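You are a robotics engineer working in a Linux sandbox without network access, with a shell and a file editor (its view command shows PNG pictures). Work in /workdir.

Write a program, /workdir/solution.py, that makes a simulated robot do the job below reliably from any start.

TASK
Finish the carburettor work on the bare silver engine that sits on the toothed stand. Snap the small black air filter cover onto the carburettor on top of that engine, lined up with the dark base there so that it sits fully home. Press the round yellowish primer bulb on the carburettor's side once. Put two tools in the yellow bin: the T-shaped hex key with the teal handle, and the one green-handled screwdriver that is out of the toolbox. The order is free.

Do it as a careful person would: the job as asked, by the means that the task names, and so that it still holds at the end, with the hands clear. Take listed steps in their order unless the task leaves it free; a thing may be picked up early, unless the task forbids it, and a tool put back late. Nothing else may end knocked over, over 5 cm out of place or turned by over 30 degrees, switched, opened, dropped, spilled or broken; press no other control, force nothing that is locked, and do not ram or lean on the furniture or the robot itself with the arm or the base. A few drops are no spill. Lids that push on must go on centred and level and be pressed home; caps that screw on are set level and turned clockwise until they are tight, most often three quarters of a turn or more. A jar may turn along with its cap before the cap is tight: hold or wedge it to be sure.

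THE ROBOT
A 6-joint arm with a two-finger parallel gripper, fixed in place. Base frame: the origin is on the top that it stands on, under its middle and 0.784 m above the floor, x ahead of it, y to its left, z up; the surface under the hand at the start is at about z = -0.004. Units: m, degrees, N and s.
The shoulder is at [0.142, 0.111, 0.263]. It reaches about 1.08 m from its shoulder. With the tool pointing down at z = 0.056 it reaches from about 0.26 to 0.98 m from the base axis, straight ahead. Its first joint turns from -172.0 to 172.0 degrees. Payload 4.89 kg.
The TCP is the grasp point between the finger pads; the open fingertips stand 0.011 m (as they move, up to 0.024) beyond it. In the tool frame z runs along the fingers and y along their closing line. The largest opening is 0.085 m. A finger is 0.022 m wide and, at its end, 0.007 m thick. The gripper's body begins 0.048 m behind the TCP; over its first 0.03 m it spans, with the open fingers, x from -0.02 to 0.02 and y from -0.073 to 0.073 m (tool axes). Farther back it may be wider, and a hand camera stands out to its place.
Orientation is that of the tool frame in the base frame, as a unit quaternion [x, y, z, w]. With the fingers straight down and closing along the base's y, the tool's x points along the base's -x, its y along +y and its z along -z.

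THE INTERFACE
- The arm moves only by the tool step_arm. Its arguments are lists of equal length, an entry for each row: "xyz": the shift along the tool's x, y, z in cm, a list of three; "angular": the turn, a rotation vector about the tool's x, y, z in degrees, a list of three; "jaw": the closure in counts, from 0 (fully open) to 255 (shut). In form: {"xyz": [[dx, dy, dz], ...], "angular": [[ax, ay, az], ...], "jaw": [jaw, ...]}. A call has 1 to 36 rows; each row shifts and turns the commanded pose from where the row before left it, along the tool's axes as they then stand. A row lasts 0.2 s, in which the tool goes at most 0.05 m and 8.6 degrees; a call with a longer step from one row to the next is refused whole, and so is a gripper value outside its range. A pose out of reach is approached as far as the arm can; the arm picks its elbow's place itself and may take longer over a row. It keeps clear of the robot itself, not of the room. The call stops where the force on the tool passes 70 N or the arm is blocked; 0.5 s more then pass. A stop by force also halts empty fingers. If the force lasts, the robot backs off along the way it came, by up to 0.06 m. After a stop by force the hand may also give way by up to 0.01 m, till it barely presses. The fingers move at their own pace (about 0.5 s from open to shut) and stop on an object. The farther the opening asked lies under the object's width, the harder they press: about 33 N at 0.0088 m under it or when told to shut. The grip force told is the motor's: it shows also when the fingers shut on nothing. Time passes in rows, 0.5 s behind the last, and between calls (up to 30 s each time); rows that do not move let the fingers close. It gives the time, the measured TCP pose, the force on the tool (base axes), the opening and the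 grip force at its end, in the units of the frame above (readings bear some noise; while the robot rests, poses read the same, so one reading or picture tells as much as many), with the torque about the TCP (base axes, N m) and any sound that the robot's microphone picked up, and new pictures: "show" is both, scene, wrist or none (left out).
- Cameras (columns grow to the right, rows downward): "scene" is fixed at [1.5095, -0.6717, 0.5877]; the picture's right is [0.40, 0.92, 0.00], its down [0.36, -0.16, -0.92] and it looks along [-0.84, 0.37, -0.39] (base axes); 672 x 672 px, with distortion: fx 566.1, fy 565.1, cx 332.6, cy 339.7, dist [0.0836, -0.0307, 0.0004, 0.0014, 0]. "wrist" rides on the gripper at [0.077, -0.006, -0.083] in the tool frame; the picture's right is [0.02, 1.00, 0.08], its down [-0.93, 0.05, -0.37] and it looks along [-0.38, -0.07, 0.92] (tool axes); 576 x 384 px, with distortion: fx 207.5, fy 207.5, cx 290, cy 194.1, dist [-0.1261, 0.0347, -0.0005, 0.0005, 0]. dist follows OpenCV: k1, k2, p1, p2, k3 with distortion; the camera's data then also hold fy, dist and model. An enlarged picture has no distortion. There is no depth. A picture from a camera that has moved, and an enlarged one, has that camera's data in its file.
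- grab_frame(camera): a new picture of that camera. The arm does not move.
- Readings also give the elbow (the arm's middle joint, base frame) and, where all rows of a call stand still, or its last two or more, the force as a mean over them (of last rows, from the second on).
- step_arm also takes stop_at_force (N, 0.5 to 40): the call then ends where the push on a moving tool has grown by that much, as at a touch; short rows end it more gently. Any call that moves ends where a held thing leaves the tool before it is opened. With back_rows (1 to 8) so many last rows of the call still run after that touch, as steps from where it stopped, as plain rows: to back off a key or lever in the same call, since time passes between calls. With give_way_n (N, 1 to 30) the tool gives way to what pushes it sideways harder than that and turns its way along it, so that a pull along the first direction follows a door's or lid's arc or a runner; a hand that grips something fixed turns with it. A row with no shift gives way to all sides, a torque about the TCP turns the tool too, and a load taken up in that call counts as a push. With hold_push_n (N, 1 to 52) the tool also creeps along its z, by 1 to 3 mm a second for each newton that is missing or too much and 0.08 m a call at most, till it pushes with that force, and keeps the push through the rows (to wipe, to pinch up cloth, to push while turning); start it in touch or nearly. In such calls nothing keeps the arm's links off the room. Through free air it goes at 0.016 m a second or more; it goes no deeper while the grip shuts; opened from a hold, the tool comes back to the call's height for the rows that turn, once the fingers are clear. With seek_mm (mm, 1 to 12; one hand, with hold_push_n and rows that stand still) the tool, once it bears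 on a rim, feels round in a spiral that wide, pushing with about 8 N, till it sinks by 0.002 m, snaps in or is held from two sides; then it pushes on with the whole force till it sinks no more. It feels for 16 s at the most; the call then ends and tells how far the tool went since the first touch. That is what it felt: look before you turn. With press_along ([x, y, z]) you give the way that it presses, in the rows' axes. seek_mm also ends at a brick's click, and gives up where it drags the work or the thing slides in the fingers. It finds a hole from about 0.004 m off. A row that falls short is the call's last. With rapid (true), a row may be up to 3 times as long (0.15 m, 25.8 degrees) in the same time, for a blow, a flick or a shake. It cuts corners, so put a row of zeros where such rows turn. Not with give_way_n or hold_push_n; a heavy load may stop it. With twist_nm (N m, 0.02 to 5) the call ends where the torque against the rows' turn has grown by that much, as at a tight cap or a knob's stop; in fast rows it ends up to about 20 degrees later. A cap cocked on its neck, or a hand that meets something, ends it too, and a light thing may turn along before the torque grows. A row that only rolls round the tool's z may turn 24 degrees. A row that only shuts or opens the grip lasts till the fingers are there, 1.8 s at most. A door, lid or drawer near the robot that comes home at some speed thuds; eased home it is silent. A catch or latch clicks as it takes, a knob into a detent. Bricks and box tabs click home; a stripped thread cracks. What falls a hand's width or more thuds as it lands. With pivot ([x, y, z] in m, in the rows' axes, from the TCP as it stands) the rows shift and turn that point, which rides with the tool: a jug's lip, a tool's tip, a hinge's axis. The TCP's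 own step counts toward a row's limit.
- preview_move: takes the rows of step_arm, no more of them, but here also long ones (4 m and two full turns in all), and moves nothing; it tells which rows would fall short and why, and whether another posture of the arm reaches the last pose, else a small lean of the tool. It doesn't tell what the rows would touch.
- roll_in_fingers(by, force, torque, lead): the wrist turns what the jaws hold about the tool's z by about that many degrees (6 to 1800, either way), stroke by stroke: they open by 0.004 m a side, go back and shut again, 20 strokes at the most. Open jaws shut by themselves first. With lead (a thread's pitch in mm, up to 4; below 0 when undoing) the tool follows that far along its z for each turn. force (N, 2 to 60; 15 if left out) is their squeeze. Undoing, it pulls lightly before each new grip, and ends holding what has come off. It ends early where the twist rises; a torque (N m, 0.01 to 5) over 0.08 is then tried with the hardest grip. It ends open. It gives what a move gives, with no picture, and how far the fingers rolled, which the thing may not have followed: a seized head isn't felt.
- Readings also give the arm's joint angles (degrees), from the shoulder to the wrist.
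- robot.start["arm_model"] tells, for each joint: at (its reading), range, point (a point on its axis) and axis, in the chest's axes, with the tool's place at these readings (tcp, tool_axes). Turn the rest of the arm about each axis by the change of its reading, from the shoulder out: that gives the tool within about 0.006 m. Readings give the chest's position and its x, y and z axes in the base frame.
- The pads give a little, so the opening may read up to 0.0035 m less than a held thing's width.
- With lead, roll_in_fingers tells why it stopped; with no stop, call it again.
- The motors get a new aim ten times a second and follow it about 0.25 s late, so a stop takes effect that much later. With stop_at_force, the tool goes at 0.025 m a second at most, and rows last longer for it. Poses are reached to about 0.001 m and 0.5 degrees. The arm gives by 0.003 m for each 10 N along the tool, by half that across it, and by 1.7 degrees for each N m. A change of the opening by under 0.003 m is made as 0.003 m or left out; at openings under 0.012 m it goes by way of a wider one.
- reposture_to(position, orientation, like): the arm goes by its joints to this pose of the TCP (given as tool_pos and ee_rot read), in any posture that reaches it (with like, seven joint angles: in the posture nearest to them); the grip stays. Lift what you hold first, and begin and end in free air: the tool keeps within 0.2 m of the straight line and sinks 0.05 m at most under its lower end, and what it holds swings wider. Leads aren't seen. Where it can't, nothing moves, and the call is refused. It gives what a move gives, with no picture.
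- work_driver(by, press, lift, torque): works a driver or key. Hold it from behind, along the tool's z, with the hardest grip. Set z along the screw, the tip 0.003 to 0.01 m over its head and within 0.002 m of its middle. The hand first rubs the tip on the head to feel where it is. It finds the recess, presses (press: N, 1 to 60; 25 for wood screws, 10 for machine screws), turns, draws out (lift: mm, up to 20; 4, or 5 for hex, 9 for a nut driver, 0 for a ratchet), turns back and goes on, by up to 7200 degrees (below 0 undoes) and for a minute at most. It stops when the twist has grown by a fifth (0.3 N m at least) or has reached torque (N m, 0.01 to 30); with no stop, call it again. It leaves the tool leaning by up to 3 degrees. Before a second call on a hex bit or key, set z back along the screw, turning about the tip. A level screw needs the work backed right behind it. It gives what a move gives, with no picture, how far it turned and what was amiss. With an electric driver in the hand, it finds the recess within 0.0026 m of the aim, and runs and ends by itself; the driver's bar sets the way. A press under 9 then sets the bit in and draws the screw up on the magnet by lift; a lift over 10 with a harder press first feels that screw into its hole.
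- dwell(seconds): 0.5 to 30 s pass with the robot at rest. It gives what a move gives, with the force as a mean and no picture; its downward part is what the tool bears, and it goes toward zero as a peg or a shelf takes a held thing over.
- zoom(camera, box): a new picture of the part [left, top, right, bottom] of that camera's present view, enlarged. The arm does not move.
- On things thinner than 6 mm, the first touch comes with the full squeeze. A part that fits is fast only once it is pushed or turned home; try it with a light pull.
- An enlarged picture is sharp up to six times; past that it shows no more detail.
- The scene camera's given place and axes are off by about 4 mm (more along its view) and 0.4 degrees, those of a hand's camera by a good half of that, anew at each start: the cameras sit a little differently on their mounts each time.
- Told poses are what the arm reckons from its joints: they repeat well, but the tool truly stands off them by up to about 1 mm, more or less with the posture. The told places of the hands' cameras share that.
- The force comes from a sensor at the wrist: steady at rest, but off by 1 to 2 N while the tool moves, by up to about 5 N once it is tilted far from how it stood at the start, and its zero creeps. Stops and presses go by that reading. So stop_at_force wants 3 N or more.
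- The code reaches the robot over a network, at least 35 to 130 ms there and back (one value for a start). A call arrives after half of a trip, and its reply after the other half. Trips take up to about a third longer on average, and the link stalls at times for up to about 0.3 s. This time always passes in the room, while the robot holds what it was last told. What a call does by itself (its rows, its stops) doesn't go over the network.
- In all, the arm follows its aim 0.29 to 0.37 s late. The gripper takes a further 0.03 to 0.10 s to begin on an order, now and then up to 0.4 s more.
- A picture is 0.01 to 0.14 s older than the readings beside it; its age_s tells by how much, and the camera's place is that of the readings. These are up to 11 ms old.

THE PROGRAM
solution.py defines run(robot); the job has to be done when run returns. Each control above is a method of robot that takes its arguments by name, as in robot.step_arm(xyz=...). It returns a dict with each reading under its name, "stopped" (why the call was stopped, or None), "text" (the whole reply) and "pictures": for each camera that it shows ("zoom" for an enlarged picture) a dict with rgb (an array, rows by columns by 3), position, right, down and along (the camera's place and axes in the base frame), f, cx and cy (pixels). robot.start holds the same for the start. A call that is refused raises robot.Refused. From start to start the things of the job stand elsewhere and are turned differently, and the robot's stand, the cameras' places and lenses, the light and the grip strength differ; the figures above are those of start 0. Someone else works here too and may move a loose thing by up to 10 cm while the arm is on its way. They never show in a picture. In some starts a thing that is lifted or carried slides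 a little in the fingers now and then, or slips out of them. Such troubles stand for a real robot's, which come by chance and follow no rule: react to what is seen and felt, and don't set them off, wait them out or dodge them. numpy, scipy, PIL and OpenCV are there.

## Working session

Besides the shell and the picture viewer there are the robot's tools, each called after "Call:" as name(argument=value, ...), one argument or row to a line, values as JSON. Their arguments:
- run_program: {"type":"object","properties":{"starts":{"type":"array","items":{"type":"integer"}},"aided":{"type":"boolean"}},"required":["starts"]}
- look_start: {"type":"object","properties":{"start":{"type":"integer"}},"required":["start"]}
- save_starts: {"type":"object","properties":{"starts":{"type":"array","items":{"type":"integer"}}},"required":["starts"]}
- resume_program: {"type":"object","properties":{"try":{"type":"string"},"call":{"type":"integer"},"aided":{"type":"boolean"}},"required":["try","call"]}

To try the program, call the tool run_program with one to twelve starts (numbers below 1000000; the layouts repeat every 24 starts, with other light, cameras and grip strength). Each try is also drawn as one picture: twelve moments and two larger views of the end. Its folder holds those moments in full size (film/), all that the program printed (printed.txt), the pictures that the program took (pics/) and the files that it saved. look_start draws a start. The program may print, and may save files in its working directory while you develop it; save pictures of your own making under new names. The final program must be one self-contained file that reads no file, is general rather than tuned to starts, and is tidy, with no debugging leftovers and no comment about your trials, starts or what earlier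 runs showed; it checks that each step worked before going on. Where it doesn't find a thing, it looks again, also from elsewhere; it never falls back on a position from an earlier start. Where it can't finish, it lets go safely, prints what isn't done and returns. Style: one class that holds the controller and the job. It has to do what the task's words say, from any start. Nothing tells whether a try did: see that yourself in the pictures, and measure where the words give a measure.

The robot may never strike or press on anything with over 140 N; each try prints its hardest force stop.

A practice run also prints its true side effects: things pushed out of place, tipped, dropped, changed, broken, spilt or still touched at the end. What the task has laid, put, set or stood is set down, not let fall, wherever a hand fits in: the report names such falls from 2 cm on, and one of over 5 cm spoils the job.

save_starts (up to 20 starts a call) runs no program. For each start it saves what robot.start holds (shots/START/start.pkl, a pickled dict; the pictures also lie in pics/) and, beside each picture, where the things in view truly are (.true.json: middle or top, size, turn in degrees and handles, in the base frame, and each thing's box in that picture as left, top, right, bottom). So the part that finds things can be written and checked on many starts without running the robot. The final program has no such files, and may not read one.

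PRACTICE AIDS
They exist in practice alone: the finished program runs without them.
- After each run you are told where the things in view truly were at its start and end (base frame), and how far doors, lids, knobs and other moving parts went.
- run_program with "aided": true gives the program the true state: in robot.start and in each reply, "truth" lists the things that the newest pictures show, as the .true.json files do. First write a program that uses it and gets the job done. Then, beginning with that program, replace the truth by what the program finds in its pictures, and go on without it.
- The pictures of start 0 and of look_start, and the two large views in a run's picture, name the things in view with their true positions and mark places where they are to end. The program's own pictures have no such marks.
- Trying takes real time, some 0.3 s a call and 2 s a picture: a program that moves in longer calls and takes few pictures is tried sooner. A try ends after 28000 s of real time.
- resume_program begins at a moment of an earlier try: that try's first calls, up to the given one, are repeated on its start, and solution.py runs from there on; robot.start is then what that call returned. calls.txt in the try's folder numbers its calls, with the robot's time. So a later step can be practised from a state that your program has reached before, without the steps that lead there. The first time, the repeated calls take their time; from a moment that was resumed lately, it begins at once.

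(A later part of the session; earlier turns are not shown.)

```bash
cd /workdir && cat src/c_motion.py
```

```text
class CarburettorJob:
    """Controller and job. A step that cannot be done raises RuntimeError."""

    def __init__(self, robot):
        self.robot = robot
        self.clicked = self.snapped = self.upturned = False
        self.read(robot.start)
        self.pos, self.rot = self.true_pos, self.true_rot
        self.free_force = self.force
        self.opening = 0.085
        self.table = 0.0
        self.held = None
        self.barred = []
        self.doubted = np.zeros(4)
        self.poses, self.known, self.sources = {}, {}, {}
        self.bin_size = self.bin_home = None
        self.room = self.explained = np.zeros((0, 3))
        self.tree = cKDTree(self.room)
        self.measure_arm(robot.start)
        self.set_up_cameras(robot.start["pictures"])

    # ------------------------------------------------------------ arm model

    def measure_arm(self, start):
        model = start["arm_model"]
        point, left = np.array(model["point"]), np.array(model["axis"][1])
        self.shoulder = point[0] + start["chest position"]
        self.offsets = (point - point[0]) @ left
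        flat = point - np.outer(self.offsets, left)
        self.upper, self.fore = np.linalg.norm(flat[3] - flat[1]), np.linalg.norm(flat[4] - flat[3])
        self.hand = point[5, 2] - model["tcp"][2]
        self.link = np.linalg.norm((point[6] - point[5])[:2])

    def joints(self, pos, rot):
        """Pan, lift, bend, pitch, swing and roll for tool poses; NaN where they are out of reach."""
        z = rot[..., 2]
        wrist = pos - self.hand * z - self.shoulder
        with np.errstate(invalid="ignore"):
            pan = heading(wrist) - np.arcsin(self.offsets[5] / np.hypot(wrist[..., 0], wrist[..., 1]))
            out = np.stack([np.cos(pan), np.sin(pan), 0 * pan], -1)
            left = np.cross(UP, out)
            link = unit(np.cross(z, left))
            end = wrist - self.link * link
            u, v = np.sum(end * out, -1), end[..., 2]
            bend = np.arccos((u * u + v * v - self.upper ** 2 - self.fore ** 2) / (2 * self.upper * self.fore))
        lift = np.arctan2(v, u) + np.arctan2(self.fore * np.sin(bend), self.upper + self.fore * np.cos(bend))
        pitch = np.arctan2(link[..., 2], np.sum(link * out, -1))
        swing = np.arcsin(np.sum(z * left, -1))
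        roll = np.arctan2(np.sum(rot[..., 1] * link, -1), -np.sum(rot[..., 0] * link, -1))
        return np.stack([pan, lift, bend, pitch, swing, roll], -1)

    def in_range(self, q):
        """Which postures lie well within the joints' ranges and away from those that went wrong."""
        pan, _, bend, _, _, roll = np.moveaxis(np.degrees(q), -1, 0)
        spare = np.min([pan + 145, 70 - pan, bend - 14, 156 - bend, 168 - abs(roll)], axis=0)
        allowed = spare > (-3 if self.held else 0)  # a hold that was planned at a limit still has to do
        for barred in self.barred:
            allowed &= np.linalg.norm((q - barred) * JOINT_SWEEP, axis=-1) > 0.02
        return allowed

    def posture(self, q):
        """Tool position and axes, elbow, forearm's end and the arm's left for joint values."""
        pan, lift, bend, pitch, swing, roll = np.moveaxis(q[..., None], -2, 0)
        out = np.concatenate([np.cos(pan), np.sin(pan), 0 * pan], -1)
        left = np.cross(UP, out)

        def raised(angle):
            return np.cos(angle) * out + np.sin(angle) * UP

        elbow = self.shoulder + self.upper * raised(lift)
        end = elbow + self.fore * raised(lift - bend)
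        link = raised(pitch)
        z = np.cos(swing) * raised(pitch - np.pi / 2) + np.sin(swing) * left
        x = -np.cos(roll) * link - np.sin(roll) * np.cross(z, link)
        pos = end + self.offsets[5] * left + self.link * link + self.hand * z
        return pos, np.stack([x, np.cross(z, x), z], -1), elbow, end, left

    def arm_balls(self, q):
        """Centres and radii of balls that cover the arm's links."""
        pos, rot, elbow, end, left = self.posture(q)
        upper, fore, wrist = (self.offsets[i] * left for i in (1, 3, 5))
        neck = pos - self.hand * rot[..., 2]
        housing = elbow + 0.05 * (self.shoulder - elbow)
        links = [((self.shoulder + elbow) / 2 + upper, housing + upper, 0.076, 6),
                 (housing + 0.7 * upper, housing + 1.33 * upper, 0.08, 4),
                 (elbow + fore, elbow + upper, 0.06, 5),
                 (elbow + fore, elbow + 0.14 * (end - elbow) + fore, 0.06, 3),
                 (elbow + fore, end + fore, 0.042, 16),
                 (end - 2 * fore, end + wrist, 0.056, 5),
                 (end + wrist, neck, 0.058, 3),
                 (neck, pos - 0.125 * rot[..., 2], 0.043, 6)]
        centres = np.concatenate([np.linspace(a, b, n, axis=-2) for a, b, _, n in links], -2)
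        return centres, np.concatenate([[radius] * n for _, _, radius, n in links])

    def hand_balls(self, opening):
        """Balls (x, y, z, radius in the tool frame) that cover the gripper and its camera."""
        half, tip = opening / 2 / MM, tip_reach(opening) / MM
        knuckle = np.interp(half, [0, 17, 43], [54, 59, 62]), np.interp(half, [0, 17, 43], [-68, -76, -90])
        side = [(x, half + 6, tip - back, 7) for x in (-5, 5) for back in (7, 19, 31)]
        side += [(0, half + 8, tip - 46, 15), (0, 22, -68, 21), (0, 22, -90, 22), (-41, 7, -95, 15), (-41, 7, -112, 15)]
        side += [(0, y, z, 8) for y, z in np.linspace((half + 24, tip - 50), knuckle, 6)]
        side += [(24, 14, -115, 15), (-24, 14, -115, 15)]
        side = np.array(side) * MM
        camera = self.eye - 0.018 * self.eye_axes[:, 2]
        return np.vstack([side, side * [1, -1, 1, 1], [*camera, 0.022], [0.052, 0, -0.118, 0.012]])

    def body(self, opening=None, hold=None):
        """Balls that cover the hand and what it holds."""
        hold = hold or self.held
        balls = self.hand_balls(self.width if opening is None else opening)
        if hold is None:
            return balls
        return np.vstack([balls, np.c_[hold.pos + hold.balls[:, :3] @ hold.rot.T, hold.balls[:, 3]]])

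    def gap(self, centres, radii):
        """Least free distance (up to 4 cm) between each set of balls and the obstacles."""
        distance = self.tree.query(centres, distance_upper_bound=0.04 + np.max(radii))[0]
        return np.minimum((distance - radii).min(-1), 0.04)

    def clearance(self, q, balls, passing=False):
        """Free distance round the arm and round balls that ride with the tool; -1 for postures that won't do."""
        result = np.full(q.shape[:-1], -1.0)
        ok = self.in_range(q) | passing
        pos, rot = self.posture(q[ok])[:2]
        hand = pos[:, None] + balls[:, :3] @ rot.swapaxes(1, 2)
        arm, radii = self.arm_balls(q[ok])
        over_table = (arm[..., 2] - radii).min(-1) - self.table
        off_mast = (apart(arm, MAST) - radii).min(-1) - 0.06
        off_column = (apart(hand, self.shoulder) - balls[:, 3]).min(-1) - 0.1
        result[ok] = np.min([self.gap(hand, balls[:, 3]), self.gap(arm, radii + 0.009), over_table, off_mast, off_column], axis=0)
        return result

    def rank(self, pos, rot, cost, balls, way, wanted=0.012, least=0.0, count=1):
        """The cheapest poses that are clear, also along a way from them: their indices and costs with crowding."""
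        way = np.broadcast_to(way, pos.shape)
        order = np.flatnonzero(self.in_range(self.joints(pos, rot)) & self.in_range(self.joints(pos + way, rot)))
        order = order[np.argsort(cost[order], kind="stable")]
        total = np.full(len(pos), np.inf)
        for first in range(0, len(order), 600):
            live = order[first:first + 600]
            if np.sum(total < cost[live[0]]) >= count:
                break
            free = np.full(len(live), wanted)
            for share in np.linspace(0, 1, 2 + int(np.linalg.norm(way[live], axis=1).max() / 0.025)):
                free = np.minimum(free, self.clearance(self.joints(pos[live] + share * way[live], rot[live]), balls))
                live, free = live[free > least], free[free > least]
            total[live] = cost[live] + (1 - free / wanted) ** 2
        best = np.argsort(total)[:min(count, np.isfinite(total).sum())]
        return best, total[best]

    # ------------------------------------------------------------ moving

    def read(self, reply):
        self.reply = reply
        self.true_pos = np.array(reply["tool_pos"])
        self.true_rot = Rotation.from_quat(reply["ee_rot"]).as_matrix()
        self.force = np.array(reply.get("mean force", reply["contact_force"]))
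        self.width = reply["width"]
        heard = str(reply.get("heard"))
        self.clicked |= "click" in heard
        if "snap" in heard or "pop" in heard:
            self.snapped = heard.rfind("snap") > heard.rfind("pop")

    def rows(self, poses):
        """The arguments of step_arm that lead from the commanded pose through these poses."""
        steps = list(zip([(self.pos, self.rot)] + poses, poses))
        jaw = int(np.clip(round(255 - self.opening / 0.085 * 255), 0, 255))
        return dict(xyz=[(100 * a[1].T @ (b[0] - a[0])).tolist() for a, b in steps],
                    angular=[Rotation.from_matrix(a[1].T @ b[1]).as_rotvec(degrees=True).tolist() for a, b in steps],
                    jaw=[jaw] * len(steps))

    def send(self, poses, **options):
        """Go through the poses, a row each. Returns why the arm stopped, or None."""
        for first in range(0, len(poses), 36):
            part = poses[first:first + 36]
            self.read(self.robot.step_arm(**self.rows(part), **options))
            astray = np.linalg.norm(self.true_pos - part[-1][0]) > 0.008 + 0.0004 * np.linalg.norm(self.force)
            stop = self.reply["stopped"] or astray and "the arm fell short"
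            if "leant on" in self.reply["text"] and part[-1][0][2] <= self.pos[2]:
                stop = "the arm touched something"
                self.barred.append(self.joints(self.true_pos, self.true_rot))
            self.pos, self.rot = (self.true_pos, self.true_rot) if stop else part[-1]
            if self.held and self.width < 0.3 * self.held.width:
                name, self.held = self.held.kind.name, None
                self.lose(name)
                raise RuntimeError(f"the {name} slipped out of the fingers")
            if stop:
                return stop
        return None

    def rest(self, rows=2):
        return self.send([(self.pos, self.rot)] * rows)

    def set_jaw(self, opening):
        self.opening = opening
        return self.rest(1)

    def slide(self, pos, rot=None, step=0.02, settle=1, **options):
        """Move the tool along a straight line."""
        twist = Rotation.from_matrix(self.rot.T @ (self.rot if rot is None else rot)).as_rotvec()
        count = int(np.ceil(max(np.linalg.norm(pos - self.pos) / step, np.linalg.norm(twist) / 0.1, 1)))
        shares = list(np.arange(1, count + 1) / count) + [1] * settle
        return self.send([(self.pos + s * (pos - self.pos), self.rot @ turn(s * twist)) for s in shares], **options)

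    def press_on(self, way, force, limit, step=1.5 * MM):
        """Edge along a way until it takes so much force. Tells whether it did before the limit."""
        for _ in range(int(limit / step) + 1):
            if (self.free_force - self.force) @ way > force:
                return True
            if self.slide(self.pos + step * way, settle=2):
                break
        return False

    def trim(self, pos, rot):
        """Go to a pose nearby and take out what the servos leave over."""
        self.slide(pos, rot, step=0.01, settle=3)
        for _ in range(2):
            if np.linalg.norm(pos - self.true_pos) > 0.4 * MM:
                self.slide(self.pos + pos - self.true_pos, settle=3)

    def retreat(self, pos, rot):
        """Where a short straight move from a pose leads, in the freest direction and upward if in doubt."""
        ways = unit(block((-1, 0, 1), (-1, 0, 1), (0.2, 1, 2.5)))
        places = pos + ways[:, None] * np.arange(0, 0.15, 0.02)[:, None]
        q = self.joints(places, np.broadcast_to(rot, (*places.shape, 3)))
        reached = q[..., 2] > 0.2
        free = self.clearance(np.nan_to_num(q), self.body(), passing=True) * reached
        best = np.argmax(np.minimum(free, 30 * free).sum(1) + 0.01 * ways[:, 2])
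        return np.vstack([pos, places[best, reached[best]]])[-1]

    def route(self, pos, rot):
        """A way through joint space to a pose: the most direct one that keeps clear, else the clearest; or None."""
        start, goal = self.joints(self.pos, self.rot), self.joints(pos, rot)
        if not self.in_range(goal):
            return None

        def hub(q, height, radius):
            place = self.posture(q)[0]
            out = (place - self.shoulder) * FLAT
            out *= np.clip(np.linalg.norm(out), 0.36, radius) / np.linalg.norm(out)
            upright = self.joints(self.shoulder * FLAT + out + max(height, place[2]) * UP, hand_axes(0))
            return np.r_[upright[:5], q[5]]

        ways = []
        for first, last in ((start, goal), [self.joints(self.retreat(*end), end[1]) for end in ((self.pos, self.rot), (pos, rot))]):
            ways.append([start, first, last, goal])
            for height, radius in ((0.25, 0.85), (0.35, 0.82), (0.4, 0.78), (0.4, 0.62), (0.5, 0.7), (0.5, 0.5)):
                a, b = hub(first, height, radius), hub(last, height, radius)
                ways += [[start, first, *via, last, goal] for via in ([a], [b], [a, b])]
        best = (-np.inf, None, 0)
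        for way in (way for way in ways if np.isfinite(way).all()):
            q = along_line(np.array(way) * JOINT_SWEEP, 0.012) / JOINT_SWEEP
            free = self.clearance(q, self.body(), passing=True)
            steps = np.arange(len(q))
            wanted = np.minimum.reduce([free[0] + 0.002 * steps, free[-1] + 0.002 * steps[::-1], 0.035 + 0 * steps])
            merit = (free - wanted).min()
            if merit > best[0]:
                best = (merit, q, (free - np.minimum(wanted, 0.003)).min())
            if merit > -0.002:
                break
        return best[1] if best[2] > -0.004 else None

    def travel(self, pos, rot):
        """Go to a pose round the obstacles."""
        q = self.route(pos, rot)
        if q is None:
            raise RuntimeError("no clear way for the arm")
        places, axes = self.posture(q)[:2]
        turns = Rotation.from_matrix(axes[:-1].swapaxes(1, 2) @ axes[1:]).magnitude()
        cost = np.r_[0, np.cumsum(np.maximum(np.linalg.norm(np.diff(places, axis=0), axis=1) / 0.045, turns / 0.135))]
        count = int(np.ceil(cost[-1])) + 2
        speed = np.minimum(np.minimum(np.arange(1, count + 1), np.arange(count, 0, -1)), 3)
        at = np.cumsum(speed) / speed.sum() * cost[-1]
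        poses = list(zip(*self.posture(np.stack([np.interp(at, cost, joint) for joint in q.T], -1))[:2]))
        stop = self.send(poses + 2 * poses[-1:])
        if stop:
            self.barred.append(q[-1])
            raise RuntimeError(f"stopped on the way: {stop}")
        self.free_force = self.force
```

```bash
cd /workdir && cat src/d_cam.py
```

```text
    # ------------------------------------------------------------ looking

    def set_up_cameras(self, pictures):
        self.lens = pictures["wrist"]
        self.mount = np.zeros(6)
        view, scene = make_view(self.lens), make_view(pictures["scene"])
        self.eye, self.eye_axes = self.rot.T @ (view.pos - self.pos), self.rot.T @ view.axes
        self.views, self.scans, self.news = [scene], [], {}
        watched = on_level(scene, scene.centre, 0.1)
        self.bearing = heading(unit((watched - self.shoulder) * FLAT) + unit((self.pos - self.shoulder) * FLAT))
        self.stations = list(STATIONS)

    def hand_view(self, picture):
        """A view of the hand's camera, with the part that the gripper hides marked."""
        view = make_view(picture)
        riding = SimpleNamespace(f=view.f, centre=view.centre, pos=self.eye, axes=self.eye_axes)
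        half, tip = self.width / 2, tip_reach(self.width)
        boxes = [block([-0.022, 0.022], [-0.08, 0.08], [-0.07, -0.048])]
        for side in (1, -1):
            boxes += [block([-0.013, 0.013], side * (half + np.array([-0.002, 0.016])), [tip - 0.04, tip + 0.002]),
                      block([-0.02, 0.02], side * (half + np.array([-0.002, 0.036])), [-0.06, tip - 0.034])]
        for box in boxes:
            cv2.fillConvexPoly(view.open, cv2.convexHull(project(remounted(riding, self.mount), box).astype(np.int32)), 0)
        return remounted(view, self.mount)

    def picture(self):
        return self.hand_view(self.robot.grab_frame(camera="wrist")["pictures"]["wrist"])

    def close_up(self, point, half):
        """An enlarged view of what lies round a point."""
        local = ((point[:3] - self.true_pos) @ self.true_rot - self.eye) @ self.eye_axes
        flat = local[:2] / local[2]
        flat *= np.polyval([self.lens["dist"][1], self.lens["dist"][0], 1], flat @ flat)
        size = np.array(self.lens["rgb"].shape[1::-1])
        middle = np.clip(flat * self.lens["f"] + [self.lens["cx"], self.lens["cy"]], 0, size)
        box = np.clip(middle + np.array([[-1], [1]]) * half * self.lens["f"] / local[2], 0, size)
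        return self.hand_view(self.robot.zoom(camera="wrist", box=box.astype(int).ravel().tolist())["pictures"]["zoom"])

    def look_at(self, point, distance, yaw=None):
        """Bring the hand's camera over a point, as steeply as the arm can; with a yaw, about that way round."""
        point = point[:3]
        yaws, lean, side, aim, farther = block(np.radians(range(0, 360, 20)), np.arange(0, 0.9, 0.2), (0, -0.9, 0.9),
                                               (-0.2, 0.1, -0.45), (1, 1.3)).T
        rot = turn(lean[:, None] * about_z(heading(point - self.shoulder) + side - np.pi / 2)[..., 0]) @ hand_axes(yaws)
        sight = unit(rot[..., 2] + aim[:, None] * rot[..., 0])
        pos = point - sight * distance * farther[:, None] - rot @ self.eye
        twist = abs(self.joints(pos, rot)[:, 5] - self.joints(self.pos, self.rot)[5])
        cost = 2 * np.arccos(np.minimum(-sight[:, 2], 0.98)) + lean + 2 * farther
        cost += 9 * abs(aim - 0.1) if self.held else 2 * abs(aim + 0.2)
        cost += 0.1 * twist if yaw is None else np.arccos(np.cos(yaws - yaw))
        cost += 3 * (self.gap(point - sight[:, None] * np.arange(0.08, distance, 0.02)[:, None], 0.02) < 0)
        for best in self.rank(pos, rot, cost, self.body(None if self.held else 0.085), 0, 0.03, 0.01, 4)[0]:
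            if self.route(pos[best], rot[best]) is not None:
                self.travel(pos[best], rot[best])
                if not self.held and self.opening < 0.085:
                    self.set_jaw(0.085)
                return True
        return False

    def scan(self):
        """Two pictures from a few centimetres apart, for the map of the room."""
        step = 0.045 * self.rot @ self.eye_axes[:, 0]
        free = self.clearance(self.joints(self.pos + [step, -step], np.stack([self.rot] * 2)), self.body())
        side = 1 if free[0] >= min(free[1], 0.02) else -1
        pair = [self.picture()]
        self.views.append(pair[0])
        if free.max() > 0.005:
            self.slide(self.pos + side * step, step=0.046, settle=2)
            pair.append(self.picture())
            self.scans.append(stereo(*pair[::side]))
            self.room = standing(self.scans, self.table)
            self.map_obstacles()
        return pair

    def survey(self, around, within):
        """Scan the part of the bench nearest to a bearing that is still to be looked at. Tells whether there was one."""
        bearing = min(self.stations, key=lambda angle: abs(angle - around), default=np.inf)
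        if abs(bearing - around) > within:
            return False
        self.stations.remove(bearing)
        for radius, lean in sorted([(0.45, 0), (0.74, 0.15)], key=lambda at: abs(at[0] - apart(self.pos, self.shoulder))):
            pos, rot = self.shoulder * FLAT + about_z(bearing) @ [radius, 0, 0.48], hand_axes(bearing + np.pi, -lean)
            if self.clearance(self.joints(pos, rot)[None], self.body())[0] > 0 and self.route(pos, rot) is not None:
                self.travel(pos, rot)
                self.scan()
        return True

    def note(self, kind, pose):
        """Remember where a thing is, and the points that it takes up."""
        if kind is BIN:
            points = BIN.walls * MM * self.bin_size / BIN.size
            space = block(*(np.linspace(-half, half, 16) for half in self.bin_size[:2] / 2 + 0.01), np.arange(0, 0.2, 0.02))
            for name in self.in_bin():
                old, tool = self.poses[BIN.name], self.poses[name]
                move = np.r_[pose[:3], pose[3] - old[3]]
                self.poses[name] = np.r_[placed(tool[:3] - old[:3], move), tool[3] + move[3]]
                self.known[name] = placed(self.known[name] - old[:3], move)
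        elif kind is BASE:
            points, space = ENGINE, np.vstack([ENGINE, block(range(-60, 101, 20), range(-60, 61, 20), range(-30, 71, 20)) * MM])
        else:
            ways = unit(block((-1, 0, 1), (-1, 0, 1), (0.01, 1)))
            space = points = MM * np.vstack(kind.balls[:, None, :3] + kind.balls[:, None, 3:] * ways)
        self.poses[kind.name], self.known[kind.name] = pose, placed(points, pose)
        self.explained = np.vstack([self.explained, placed(space, pose)])
        self.map_obstacles()

    def lose(self, name):
        """Forget where a thing was; it is to be sought under the hand first."""
        self.known.pop(name, None)
        self.poses[name] = np.r_[self.true_pos[:2], self.table, 0]
        self.news[name], self.stations = len(self.views), list(STATIONS)

    def map_obstacles(self, without=None, speck=12):
        """Obstacles are the things whose shape is known, and the scanned points where none of them has been.

        Clusters of fewer points than speck are taken for wrong matches.
        """
        room = self.room[cKDTree(self.explained).query(self.room, distance_upper_bound=0.018)[0] > 0.018]
        room = room[cKDTree(room).query(room, [speck], distance_upper_bound=0.04)[0][:, 0] < 0.04]
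        moved = without or self.held and self.held.kind
        skipped = [moved and moved.name] + (self.in_bin() if moved is BIN else [])
        self.tree = cKDTree(np.vstack([room, *(self.known[name] for name in self.known if name not in skipped)]))

    def in_bin(self):
        return [name for name in (KEY.name, DRIVER.name) if name in self.known and self.over_bin(self.poses[name])]

    def over_bin(self, points, margin=0.0):
        if BIN.name not in self.known:
            return np.zeros(points.shape[:-1], bool)
        pose = self.poses[BIN.name]
        return (abs((points[..., :3] - pose[:3]) @ about_z(pose[3])) < self.bin_size / 2 + margin)[..., :2].all(-1)

    def ground(self, spot, radius):
        """Heights over the bench of the scanned points round a spot."""
        return np.hstack([[], *(scan.points[apart(scan.points, spot) < radius, 2] - self.table for scan in self.scans)])

    def on_bare_bench(self, spot):
        heights = self.ground(spot, 0.08)
        bare = len(heights) < 20 or np.mean(abs(heights) < 0.014) > 0.35 * np.mean(heights < 0.1)
        return self.over_bin(spot) or spot[2] > self.table + 0.1 or bare and apart(spot, self.shoulder) > 0.22

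    def open_spots(self):
        """Poses on the bench within easy reach, headed away from the robot, and how cluttered each looks."""
        radius, bearing = block(np.arange(0.45, 0.8, 0.04), self.bearing + np.arange(-0.7, 0.71, 0.1)).T
        spots = self.shoulder * FLAT + radius[:, None] * about_z(bearing)[..., 0] + self.table * UP
        flat = [np.mean(np.r_[abs(self.ground(spot, 0.09)) < 0.012, np.zeros(20)]) for spot in spots]
        return np.c_[spots, bearing], 1 - np.array(flat)

    # ------------------------------------------------------------ finding

    def sightings(self, kind):
        """Places where the pictures so far suggest that a thing is, the likeliest first."""
        last = self.poses.get(kind.name)
        if last is not None:
            yield last
        views = self.views[self.news.get(kind.name, 0):]
        if kind is BASE:
            heights = self.room[:, 2] - self.table
            tall, tops = self.room[heights > 0.2], self.room[(heights > 0.26) & (heights < 0.33)]
            for top in tops[np.argsort(-cKDTree(tall).query_ball_point(tops, 0.09, return_length=True))]:
                yield np.median(tops[apart(tops, top) < 0.08], axis=0)
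        elif kind is COVER:
            around = np.r_[(self.poses.get(BASE.name, self.pos) if last is None else last)[:2], self.table]
            steep = [view for view in views if view.axes[2, 2] < -0.6]
            for reach, count in ((0.3, 2), (0.7, 8)) if steep else ():
                yield from filter(self.on_bare_bench, search_edges(steep, kind.plan, around, reach, 0.0025)[:count])
        else:
            seen = [patch for view in views for patch in patches(view, kind, self.table) if apart(patch[1], self.shoulder) < 1.35]
            merits = [sum(1 - misfit for misfit, other in seen if apart(other, spot) < 0.4 * kind.patch[0]) - own
                      - (0 if last is None else 5 * apart(spot, last)) for own, spot in seen]
            spots = [seen[index][1] for index in np.argsort(merits)[::-1]]
            yield from spots if kind is BIN else filter(self.on_bare_bench, spots)

    def locate(self, kind, spot, reach=0.06):
        """A thing's pose near a spot from one close-up, or None if it is not there."""
        if kind is BASE:
            return self.locate_base(spot, reach)
        view = self.close_up(spot, reach + (0.045 if kind is COVER else 0.07))
        guesses = [spot] if kind.name in self.known and reach < 0.05 else []
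        guesses += search_edges([view], kind.plan if kind is COVER else kind.marks, spot[:3], reach, 0.0014)[:3]
        if kind is COVER and spot[2] > self.table + 0.1:  # on the engine it may lie askew, and other edges crowd in
            fits = [fit_lying(view, COVER, guess, [1.2, 0.6]) for guess in guesses]
            pose, merit = max(fits, key=lambda fit: fit[1], default=(None, 0))
            log(kind.name, pose, [fit[1] for fit in fits])
            self.upturned = False
            return pose if merit > 0.6 else None
        for guess in guesses:
            if kind is COVER:
                pose, merit = fit_lying(view, COVER, guess, [1.2, 0.6])
                upturned, rim = fit_lying(view, UPTURNED_COVER, guess, [2.5, 1.2, 0.6])
                self.upturned = rim > max(merit + 0.11, 1.1)
                log(kind.name, pose, merit, rim)
                if self.upturned or merit > 0.78:
                    return upturned if self.upturned else pose
            else:
                pose, merit = fit_lying(view, kind, guess, [2.5, 1.4, 0.7])
                handle = sample(view.rgb, project(view, placed(kind.handle * MM, pose))[None])
                colour = GREEN_OR_TEAL if self.over_bin(pose) else kind.colour
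                log(kind.name, pose, merit)
                if merit > 0.6 and coloured(handle, colour).mean() > 0.35:
                    return pose
        return None

    def locate_base(self, spot, reach):
        view = self.close_up(spot, 0.05 + reach / 2)
        for guess in search_edges([view], BASE.marks, spot[:3], reach, 0.001)[:1]:
            pose, merit = fit_base(view, guess)
            log("base", pose, merit)
            if merit > 0.85:
                self.base_view = view
                return pose
        return None

    def locate_bin(self, views, spot):
        """The bin's pose from views that show it whole, or None; its size is measured the first time."""
        for _, guess in sorted(patches(views[0], BIN, self.table), key=lambda patch: apart(patch[1], spot))[:1]:
            new = self.bin_size is None
            pose, size, merit = fit_bin(views, guess, BIN.size if new else self.bin_size, 0.05 if new else 0.002)
            log("bin", pose, size, merit)
            if merit > 0.45:
                self.bin_size = size
                return pose
        return None

    def find(self, kind):
        """Look for a thing until a close look confirms it."""
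        tried = []
        distance, height = (0.43, 0.04) if kind is BIN else (0.24, 0) if kind is BASE else (0.3, 0)
        around = heading(self.poses[kind.name][:3] - self.shoulder) if kind.name in self.poses else self.bearing
        for count in range(14):
            if count == 1 and kind.name in self.known:  # it may have been moved, so the older pictures are of no use
                self.news[kind.name], self.stations = len(self.views) - 1, list(STATIONS)
            if count % 3 == 2:
                self.views.append(make_view(self.robot.grab_frame(camera="scene")["pictures"]["scene"]))
                self.survey(around, 1.7)
            for spot in self.sightings(kind):
                if sum(apart(spot, old) < 0.04 for old in tried) <= count // 5:
                    break
            else:
                self.survey(around, 1.7)
                continue
            tried.append(spot)
            if self.look_at(spot[:3] + height * UP, distance, None if count < 5 else 2.0 * count):
                pair = self.scan()
                pose = self.locate_bin(pair, spot) if kind is BIN else self.locate(kind, spot, 0.06 if kind is BASE else 0.085)
                if pose is not None and (kind in (BIN, BASE) or self.on_bare_bench(pose)):
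                    self.note(kind, pose)
                    return pose
        raise LookupError(f"the {kind.name} is nowhere to be seen")

    def calibrate(self):
        """Find how the hand's camera really sits from the carburettor's base, seen from several sides."""
        pose = self.find(BASE)
        corners = block((-0.03, 0.03), (-0.03, 0.03), [0])
        shots = [(self.base_view, project(self.base_view, placed(corners, pose)))]
        for twist in (-1.8, 0, 1.8):
            if self.look_at(pose, 0.15, heading(self.shoulder - pose[:3]) + twist):
                seen = self.locate(BASE, pose, 0.02)
                if seen is not None:
                    shots.append((self.base_view, project(self.base_view, placed(corners, seen))))

        def misses(v):
            off = [(project(remounted(view, v[4:]), placed(corners, v[:4])) - pixels) * np.linalg.norm(view.pos - pose[:3]) / view.f
                   for view, pixels in shots]
            return np.r_[np.ravel(off) / 0.0003, v[4:] / [0.002, 0.002, 0.003, 0.004, 0.004, 0.004]]

        best = least_squares(misses, np.r_[pose, self.mount], loss="soft_l1", f_scale=2, x_scale=MM).x
        log("mount", best[4:] * 1000, "res", abs(misses(best)).max())
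        self.mount = best[4:]
        self.note(BASE, best[:4])

    def feel_bench(self):
        """Touch the bench at a free spot: that gives its height, and how far along the hand the camera sits."""
        spots, rough = self.open_spots()
        spots, rot = spots[:, :3], hand_axes(spots[:, 3] + np.pi)
        for kind in (KEY, DRIVER):
            rough += 0.03 / (0.01 + apart(spots, next(self.sightings(kind), self.shoulder)))
        for best in self.rank(spots + 0.025 * UP, rot, 3 * rough, self.body(0.085), 0.15 * UP, 0.04, 0.02)[0]:
            seen = self.poses[BASE.name][2] - BASE.height
            self.travel(spots[best] + 0.1 * UP, rot[best])
            self.opening = 0
            self.slide(spots[best] * FLAT + (seen + tip_reach(0) + 0.012) * UP, settle=3)
            if self.press_on(-UP, 3, 0.024, 2 * MM):
                self.table = self.true_pos[2] - tip_reach(0)
                self.mount[:3] += (seen - self.table) * self.eye_axes[2]
                self.note(BASE, self.poses[BASE.name] + (self.table - seen) * np.r_[UP, 0])
            log("table", seen, self.table)
            self.slide(self.pos + 0.1 * UP, step=0.04, settle=0)
```

```bash
cd /workdir && cat src/e_handle.py
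```

```text
    # ------------------------------------------------------------ handling

    def holds(self, kind, pose, count, goal=None):
        """Ways to grip a thing at a pose that also reach a goal, the best first. A hold is the thing's frame in the tool's."""
        goal = pose if goal is None else goal
        if kind is BIN:
            x, y, z = self.bin_size / MM * [0.5, 0.5, 1] - [3, 3, 0]
            grips = [(side * x, share * y, 90, 4, 0.6 * abs(share), z - 26) for side, share in block((-1, 1), np.linspace(-0.7, 0.7, 5))]
            grips += [(share * x, -y, 0, 4, 0.3, 0.56 * z - 25) for share in (-0.4, 0, 0.4)]
            balls = np.c_[BIN.walls[::7] * self.bin_size / BIN.size, np.full(len(BIN.walls[::7]), 8)]
        else:
            grips, balls = [(*grip, 1 if kind is COVER else 2) for grip in kind.grips], kind.balls
        flip, pitch, roll = np.radians(block((0, 180), range(-60, 61, 6), range(-kind.cant, kind.cant + 1, 8))).T
        slant = abs(np.sin(roll))
        self.map_obstacles(without=None if kind is BIN else kind)
        found = []
        for x, y, way, width, cost, height in grips:
            width, rot = width * MM, hand_axes(np.radians(way) + flip, pitch, roll)
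            opening = width + (0.03 if kind is BIN else 0.014 if kind is COVER else 0.018)
            pad = block(np.linspace(-11, 11, 9), [0], np.linspace(-20, 0, 9)) * MM + tip_reach(width) * UP
            pad = pad @ rot.swapaxes(1, 2)
            touching = pad[..., 2:] < pad[..., 2:].min(1, keepdims=True) + 0.01
            pos = [x * MM, y * MM, 0] - (pad * touching).sum(1) / touching.sum(1)
            pos[:, 2] = height * MM - pad[..., 2].min(1) + slant * (width + SNUG) / 2
            rise = np.outer(slant * (opening - width - SNUG) / 2, UP)
            body = self.hand_balls(opening)
            bulky = body[body[:, 3] > 0.0075]
            aloft = ((pos + rise)[:, 2:] + rot[:, 2] @ bulky[:, :3].T - bulky[:, 3]).min(1) > 0.005
            aloft = np.flatnonzero(aloft & self.in_range(self.joints(placed(pos, goal) + HOVER * UP, about_z(goal[3]) @ rot)))
            best, totals = self.rank(placed(pos + rise, pose)[aloft], about_z(pose[3]) @ rot[aloft],
                                     (cost + 1.2 * abs(pitch) + 3 * abs(roll))[aloft], body, HOVER * UP, least=-0.002, count=count)
            for i, total in zip(aloft[best], totals):
                fork = 0.003 + 0.023 * slant[i] if kind is BIN and slant[i] else 0  # shut fingers would tip the bin
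                found.append(SimpleNamespace(kind=kind, pos=-pos[i] @ rot[i], rot=rot[i].T, balls=balls * MM, width=width,
                                             opening=opening, closing=fork, rise=rise[i], cost=total))
        self.map_obstacles(without=kind)
        return sorted(found, key=lambda hold: hold.cost)[:count]

    def presses(self, kind, pose, count):
        """Like holds, but with the edge of the shut fingertips only pressed on the thing's top."""
        yaw, pitch = np.radians(block(range(0, 360, 10), range(6, 61, 6))).T
        rot = hand_axes(yaw, pitch)
        pos = np.multiply(kind.top, MM) - rot @ [-0.011, 0, tip_reach(0)]
        self.map_obstacles(without=kind)
        best = self.rank(placed(pos, pose), about_z(pose[3]) @ rot, pitch, self.hand_balls(0), HOVER * UP, count=count)
        return [SimpleNamespace(kind=kind, pos=-pos[i] @ rot[i], rot=rot[i].T, balls=kind.balls * MM, opening=0, cost=total)
                for i, total in zip(*best)]

    @staticmethod
    def hand_for(hold, pose):
        """The tool's position and axes that bring a held thing to a pose."""
        rot = about_z(pose[..., 3]) @ hold.rot.T
        return pose[..., :3] - rot @ hold.pos, rot

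    def last_look(self, kind):
        """Make sure that a thing has not been moved. Light may fool this look, so a place that is found again stands."""
        pose = self.poses[kind.name]
        seen = self.check_bin() if kind is BIN else self.locate(kind, pose, 0.02)
        if seen is not None and apart(seen, pose) < 0.01 and np.cos(seen[3] - pose[3]) > 0.98:
            self.note(kind, seen)
        elif apart(pose, self.doubted) > 0.005:
            self.doubted = pose
            self.find(kind)
            raise RuntimeError(f"the {kind.name} seems to have been moved")
        return self.poses[kind.name]

    def take(self, hold):
        """Grip a thing, after a last look from just over it."""
        kind = hold.kind
        pose = self.poses[kind.name]
        pos, rot = self.hand_for(hold, pose)
        self.map_obstacles()
        if self.clearance(self.joints(pos + HOVER * UP, rot)[None], self.body())[0] < 0.005:
            self.set_jaw(hold.opening)
        self.travel(pos + HOVER * UP, rot)
        seen = self.last_look(kind)
        pos, rot = self.hand_for(hold, seen)
        self.opening = hold.opening
        self.slide(pos + HOVER * UP, rot, settle=2)
        if self.slide(pos + hold.rise, step=0.005, stop_at_force=6) and self.true_pos[2] > pos[2] + 0.005:
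            self.barred.append(self.joints(pos, rot))
            raise RuntimeError(f"the fingers met something over the {kind.name}")
        self.set_jaw(hold.width + SNUG + hold.closing)
        self.trim(pos, rot)
        self.set_jaw(hold.closing)
        self.rest()
        log("gripped", kind.name, self.width, self.force, self.reply["gripper_force"], self.true_pos - pos)
        if not max(0.3 * hold.width, hold.width - 0.008) < self.width < hold.width + hold.closing + 0.01:
            self.set_jaw(hold.opening)
            raise RuntimeError(f"the fingers missed the {kind.name}")
        self.held, hold.gripped = hold, self.width
        if seen[2] < self.table + 0.1:
            self.sources[kind.name] = seen
        self.map_obstacles()

    def lift(self, height):
        """Rise by up to so much, as far as the arm reaches."""
        heights = np.linspace(0.005, height, 12)
        reached = self.joints(self.pos + heights[:, None] * UP, np.stack([self.rot] * len(heights)))[:, 2] > 0.2
        self.slide(self.pos + heights[reached].max(initial=0.005) * UP, settle=0)

    def put_down(self, pos, slack=0.012):
        """Lower the held thing to about pos until it is borne, and open the fingers."""
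        hold = self.held
        if not self.slide(pos + 0.006 * UP, step=0.005, settle=2, stop_at_force=7) or self.true_pos[2] < pos[2] + slack:
            self.press_on(-UP, 5, self.true_pos[2] - pos[2] + 0.008)
        log("put down", hold.kind.name, self.true_pos - pos, self.force)
        if self.true_pos[2] > pos[2] + slack:
            raise RuntimeError(f"the {hold.kind.name} met something on its way down")
        resting = pos if self.true_pos[2] < pos[2] + 0.012 else self.true_pos
        self.release((resting + self.rot @ hold.pos)[2])

    def release(self, height):
        """Open the fingers round a thing that has come to rest at a height."""
        hold, self.held = self.held, None
        pos, rot = self.true_pos + self.true_rot @ hold.pos, self.true_rot @ hold.rot
        self.note(hold.kind, np.r_[pos[:2], height, heading(rot[:, 0])])
        self.slide(self.pos * FLAT + (self.true_pos[2] + 0.5 * MM) * UP, settle=0)
        self.set_jaw(hold.opening if hold.kind is BIN else self.width + RELEASE)

    def berth(self, hold):
        """The best tool pose for setting a held tool on the bin's floor, as position, axes and cost; or None."""
        yaw, tip, roll = block(np.radians(range(0, 360, 10)), (0, -0.12, 0.12, -0.24, 0.24), (0, -0.15, 0.15)).T
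        rot = about_z(yaw) @ turn(np.c_[roll, tip, 0 * tip]) @ hold.rot.T
        balls = self.body(hold.width + RELEASE, hold)
        centres, radii = balls[:, :3] @ rot.swapaxes(1, 2), balls[:, 3:]
        height = BIN.floor - (centres - radii)[..., 2].min(1)
        fall = height + rot[:, 2] @ (hold.pos + hold.rot @ np.r_[hold.kind.grips[0][:2], 8] * MM) - 0.008 - BIN.floor
        under = (centres - radii)[..., 2:] + height[:, None, None] - 0.012
        inner = self.bin_size[:2] / 2 - 0.008
        low = np.where(under < self.bin_size[2] * np.array([1, 0.56]), radii - centres[..., :2], -1).max(1) - inner
        high = inner - np.where(under < self.bin_size[2], radii + centres[..., :2], -1).max(1)
        play = (high - low) / 2
        x, y, index = block(np.linspace(-1, 1, 5), np.linspace(-1, 1, 7), np.flatnonzero((fall < 0.015) & (play > 0).all(1))).T
        index, pose = index.astype(int), self.poses[BIN.name]
        pos = placed(np.c_[(low + play)[index] + np.c_[x, y] * np.maximum(play[index] - 0.006, 0), height[index]], pose)
        cost = (60 * fall + abs(roll) + abs(tip) + np.maximum(1 - play.min(1) / 0.008, 0))[index] + 0.1 * (x ** 2 + y ** 2)
        rot = about_z(pose[3]) @ rot[index]
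        for best, total in zip(*self.rank(pos, rot, cost, balls, (self.bin_size[2] + 0.02) * UP, 0.01, -0.002)):
            return pos[best], rot[best], total
        return None

    def check_bin(self):
        """The bin's pose if its outline is still where it was, else None."""
        view, pose = self.picture(), self.poses[BIN.name]

        def place(points):
            return placed(points * self.bin_size / BIN.size, pose)

        outline = project(view, place(visible_edges(BIN, view, place).mean(1)))
        off = ndimage.map_coordinates(yellow_depth(view, pose), outline.T[::-1], order=1)
        log("check bin", len(off), np.mean(abs(off) < 0.006), np.mean(abs(off) < 0.009))
        return pose if np.sum(abs(off) < 0.009) >= 0.6 * len(off) else None

    def shifts(self, holds, goals, cost):
        """For each hold that allows it, the best way to slide a thing to one of some poses, with its cost."""
        for hold in holds:
            start = self.hand_for(hold, self.poses[hold.kind.name])[0]
            pos, rot = self.hand_for(hold, goals)
            reached = np.flatnonzero(self.in_range(self.joints(pos + HOVER * UP, rot)))
            pos, rot, balls = pos[reached], rot[reached], self.body(hold.opening, hold)
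            for best, total in zip(*self.rank(pos, rot, cost[reached], balls, start - pos, 0.015, -0.002)):
                yield total + hold.cost, hold, pos[best], rot[best]

    def plan_shift(self, kind, holds, goals, cost):
        """The cheapest way to slide a thing to one of some poses: a hold, and the tool's pose at the end."""
        for speck in (12, 25, 50):
            self.map_obstacles(kind, speck)
            if plans := list(islice(self.shifts(holds, goals, cost), 6)):
                log("shift", kind.name, speck, [(round(p[0], 2), p[2] - self.hand_for(p[1], self.poses[kind.name])[0]) for p in sorted(plans, key=lambda p: p[0])[:1]][0])
                return min(plans, key=lambda plan: plan[0])[1:]
        self.map_obstacles()
        raise RuntimeError(f"no way to slide the {kind.name}")

    def handy_places(self, kind):
        """Poses for a thing on free bench nearby where an upright hand can work over it, with their costs."""
        pose = self.poses[kind.name]
        length, way = block(np.arange(0.04, 0.35, 0.02), np.radians(range(0, 360, 10))).T
        moves = length[:, None] * about_z(way)[..., 0]
        covered = moves[:, None, :2] + self.known[kind.name][::9, :2]
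        bench = np.vstack([scan.points[abs(scan.points[:, 2] - self.table) < 0.015] for scan in self.scans])
        bench = np.vstack([thinned(bench * FLAT, 0.04, 15), self.known[kind.name]])[:, :2]
        good = (Delaunay(bench).find_simplex(covered) >= 0).all(1)
        self.map_obstacles(without=kind)
        span = 0.05 if kind is BIN else 0.025
        pos = moves[:, None] + placed(block((-span, span), (-span, span), (0.05, 0.18)), pose)
        rot = hand_axes(heading(self.shoulder - pos).ravel()).reshape(*pos.shape, 3)
        free = np.minimum(self.clearance(self.joints(pos, rot), self.hand_balls(0.03)).min(1), 0.03)
        cost = 4 * length - 15 * free
        for name in set(self.known) - {kind.name, *self.in_bin()}:
            cost += 8 * np.maximum(0.09 - cKDTree(self.known[name][:, :2]).query(covered)[0].min(1), 0)
        good &= free > 0
        return (pose + np.c_[moves, 0 * way])[good], cost[good]

    def move_bin(self, goals, cost, goal=None):
        """Take the bin by a wall and slide it to the cheapest of some poses."""
        hold, pos, rot = self.plan_shift(BIN, self.holds(BIN, self.poses[BIN.name], 60, goal), goals, cost)
        self.take(hold)
        self.slide(self.pos + 0.002 * UP, settle=0)
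        self.slide(pos + 0.002 * UP, rot, step=0.012)
        self.slide(self.pos - 0.002 * UP)
        self.release(self.table)
        self.lift(HOVER)

    def drag(self, kind):
        """Slide a small thing to where it is easier to take, with the fingertips on its top."""
        goals, cost = self.handy_places(kind)
        hold, end, rot = self.plan_shift(kind, self.presses(kind, self.poses[kind.name], 30), goals, cost)
        start = self.hand_for(hold, self.poses[kind.name])[0]
        self.set_jaw(0)
        self.travel(start + HOVER * UP, rot)
        if not self.slide(start + 0.005 * UP, step=0.005, settle=2, stop_at_force=6) and self.press_on(-UP, 4, 0.032, MM):
            log("drag from", self.true_pos - start, self.force)
            self.slide(self.pos + end - start, step=0.008)
            log("drag to", self.true_pos - end, self.force)
        self.lose(kind.name)
        self.lift(HOVER)
```

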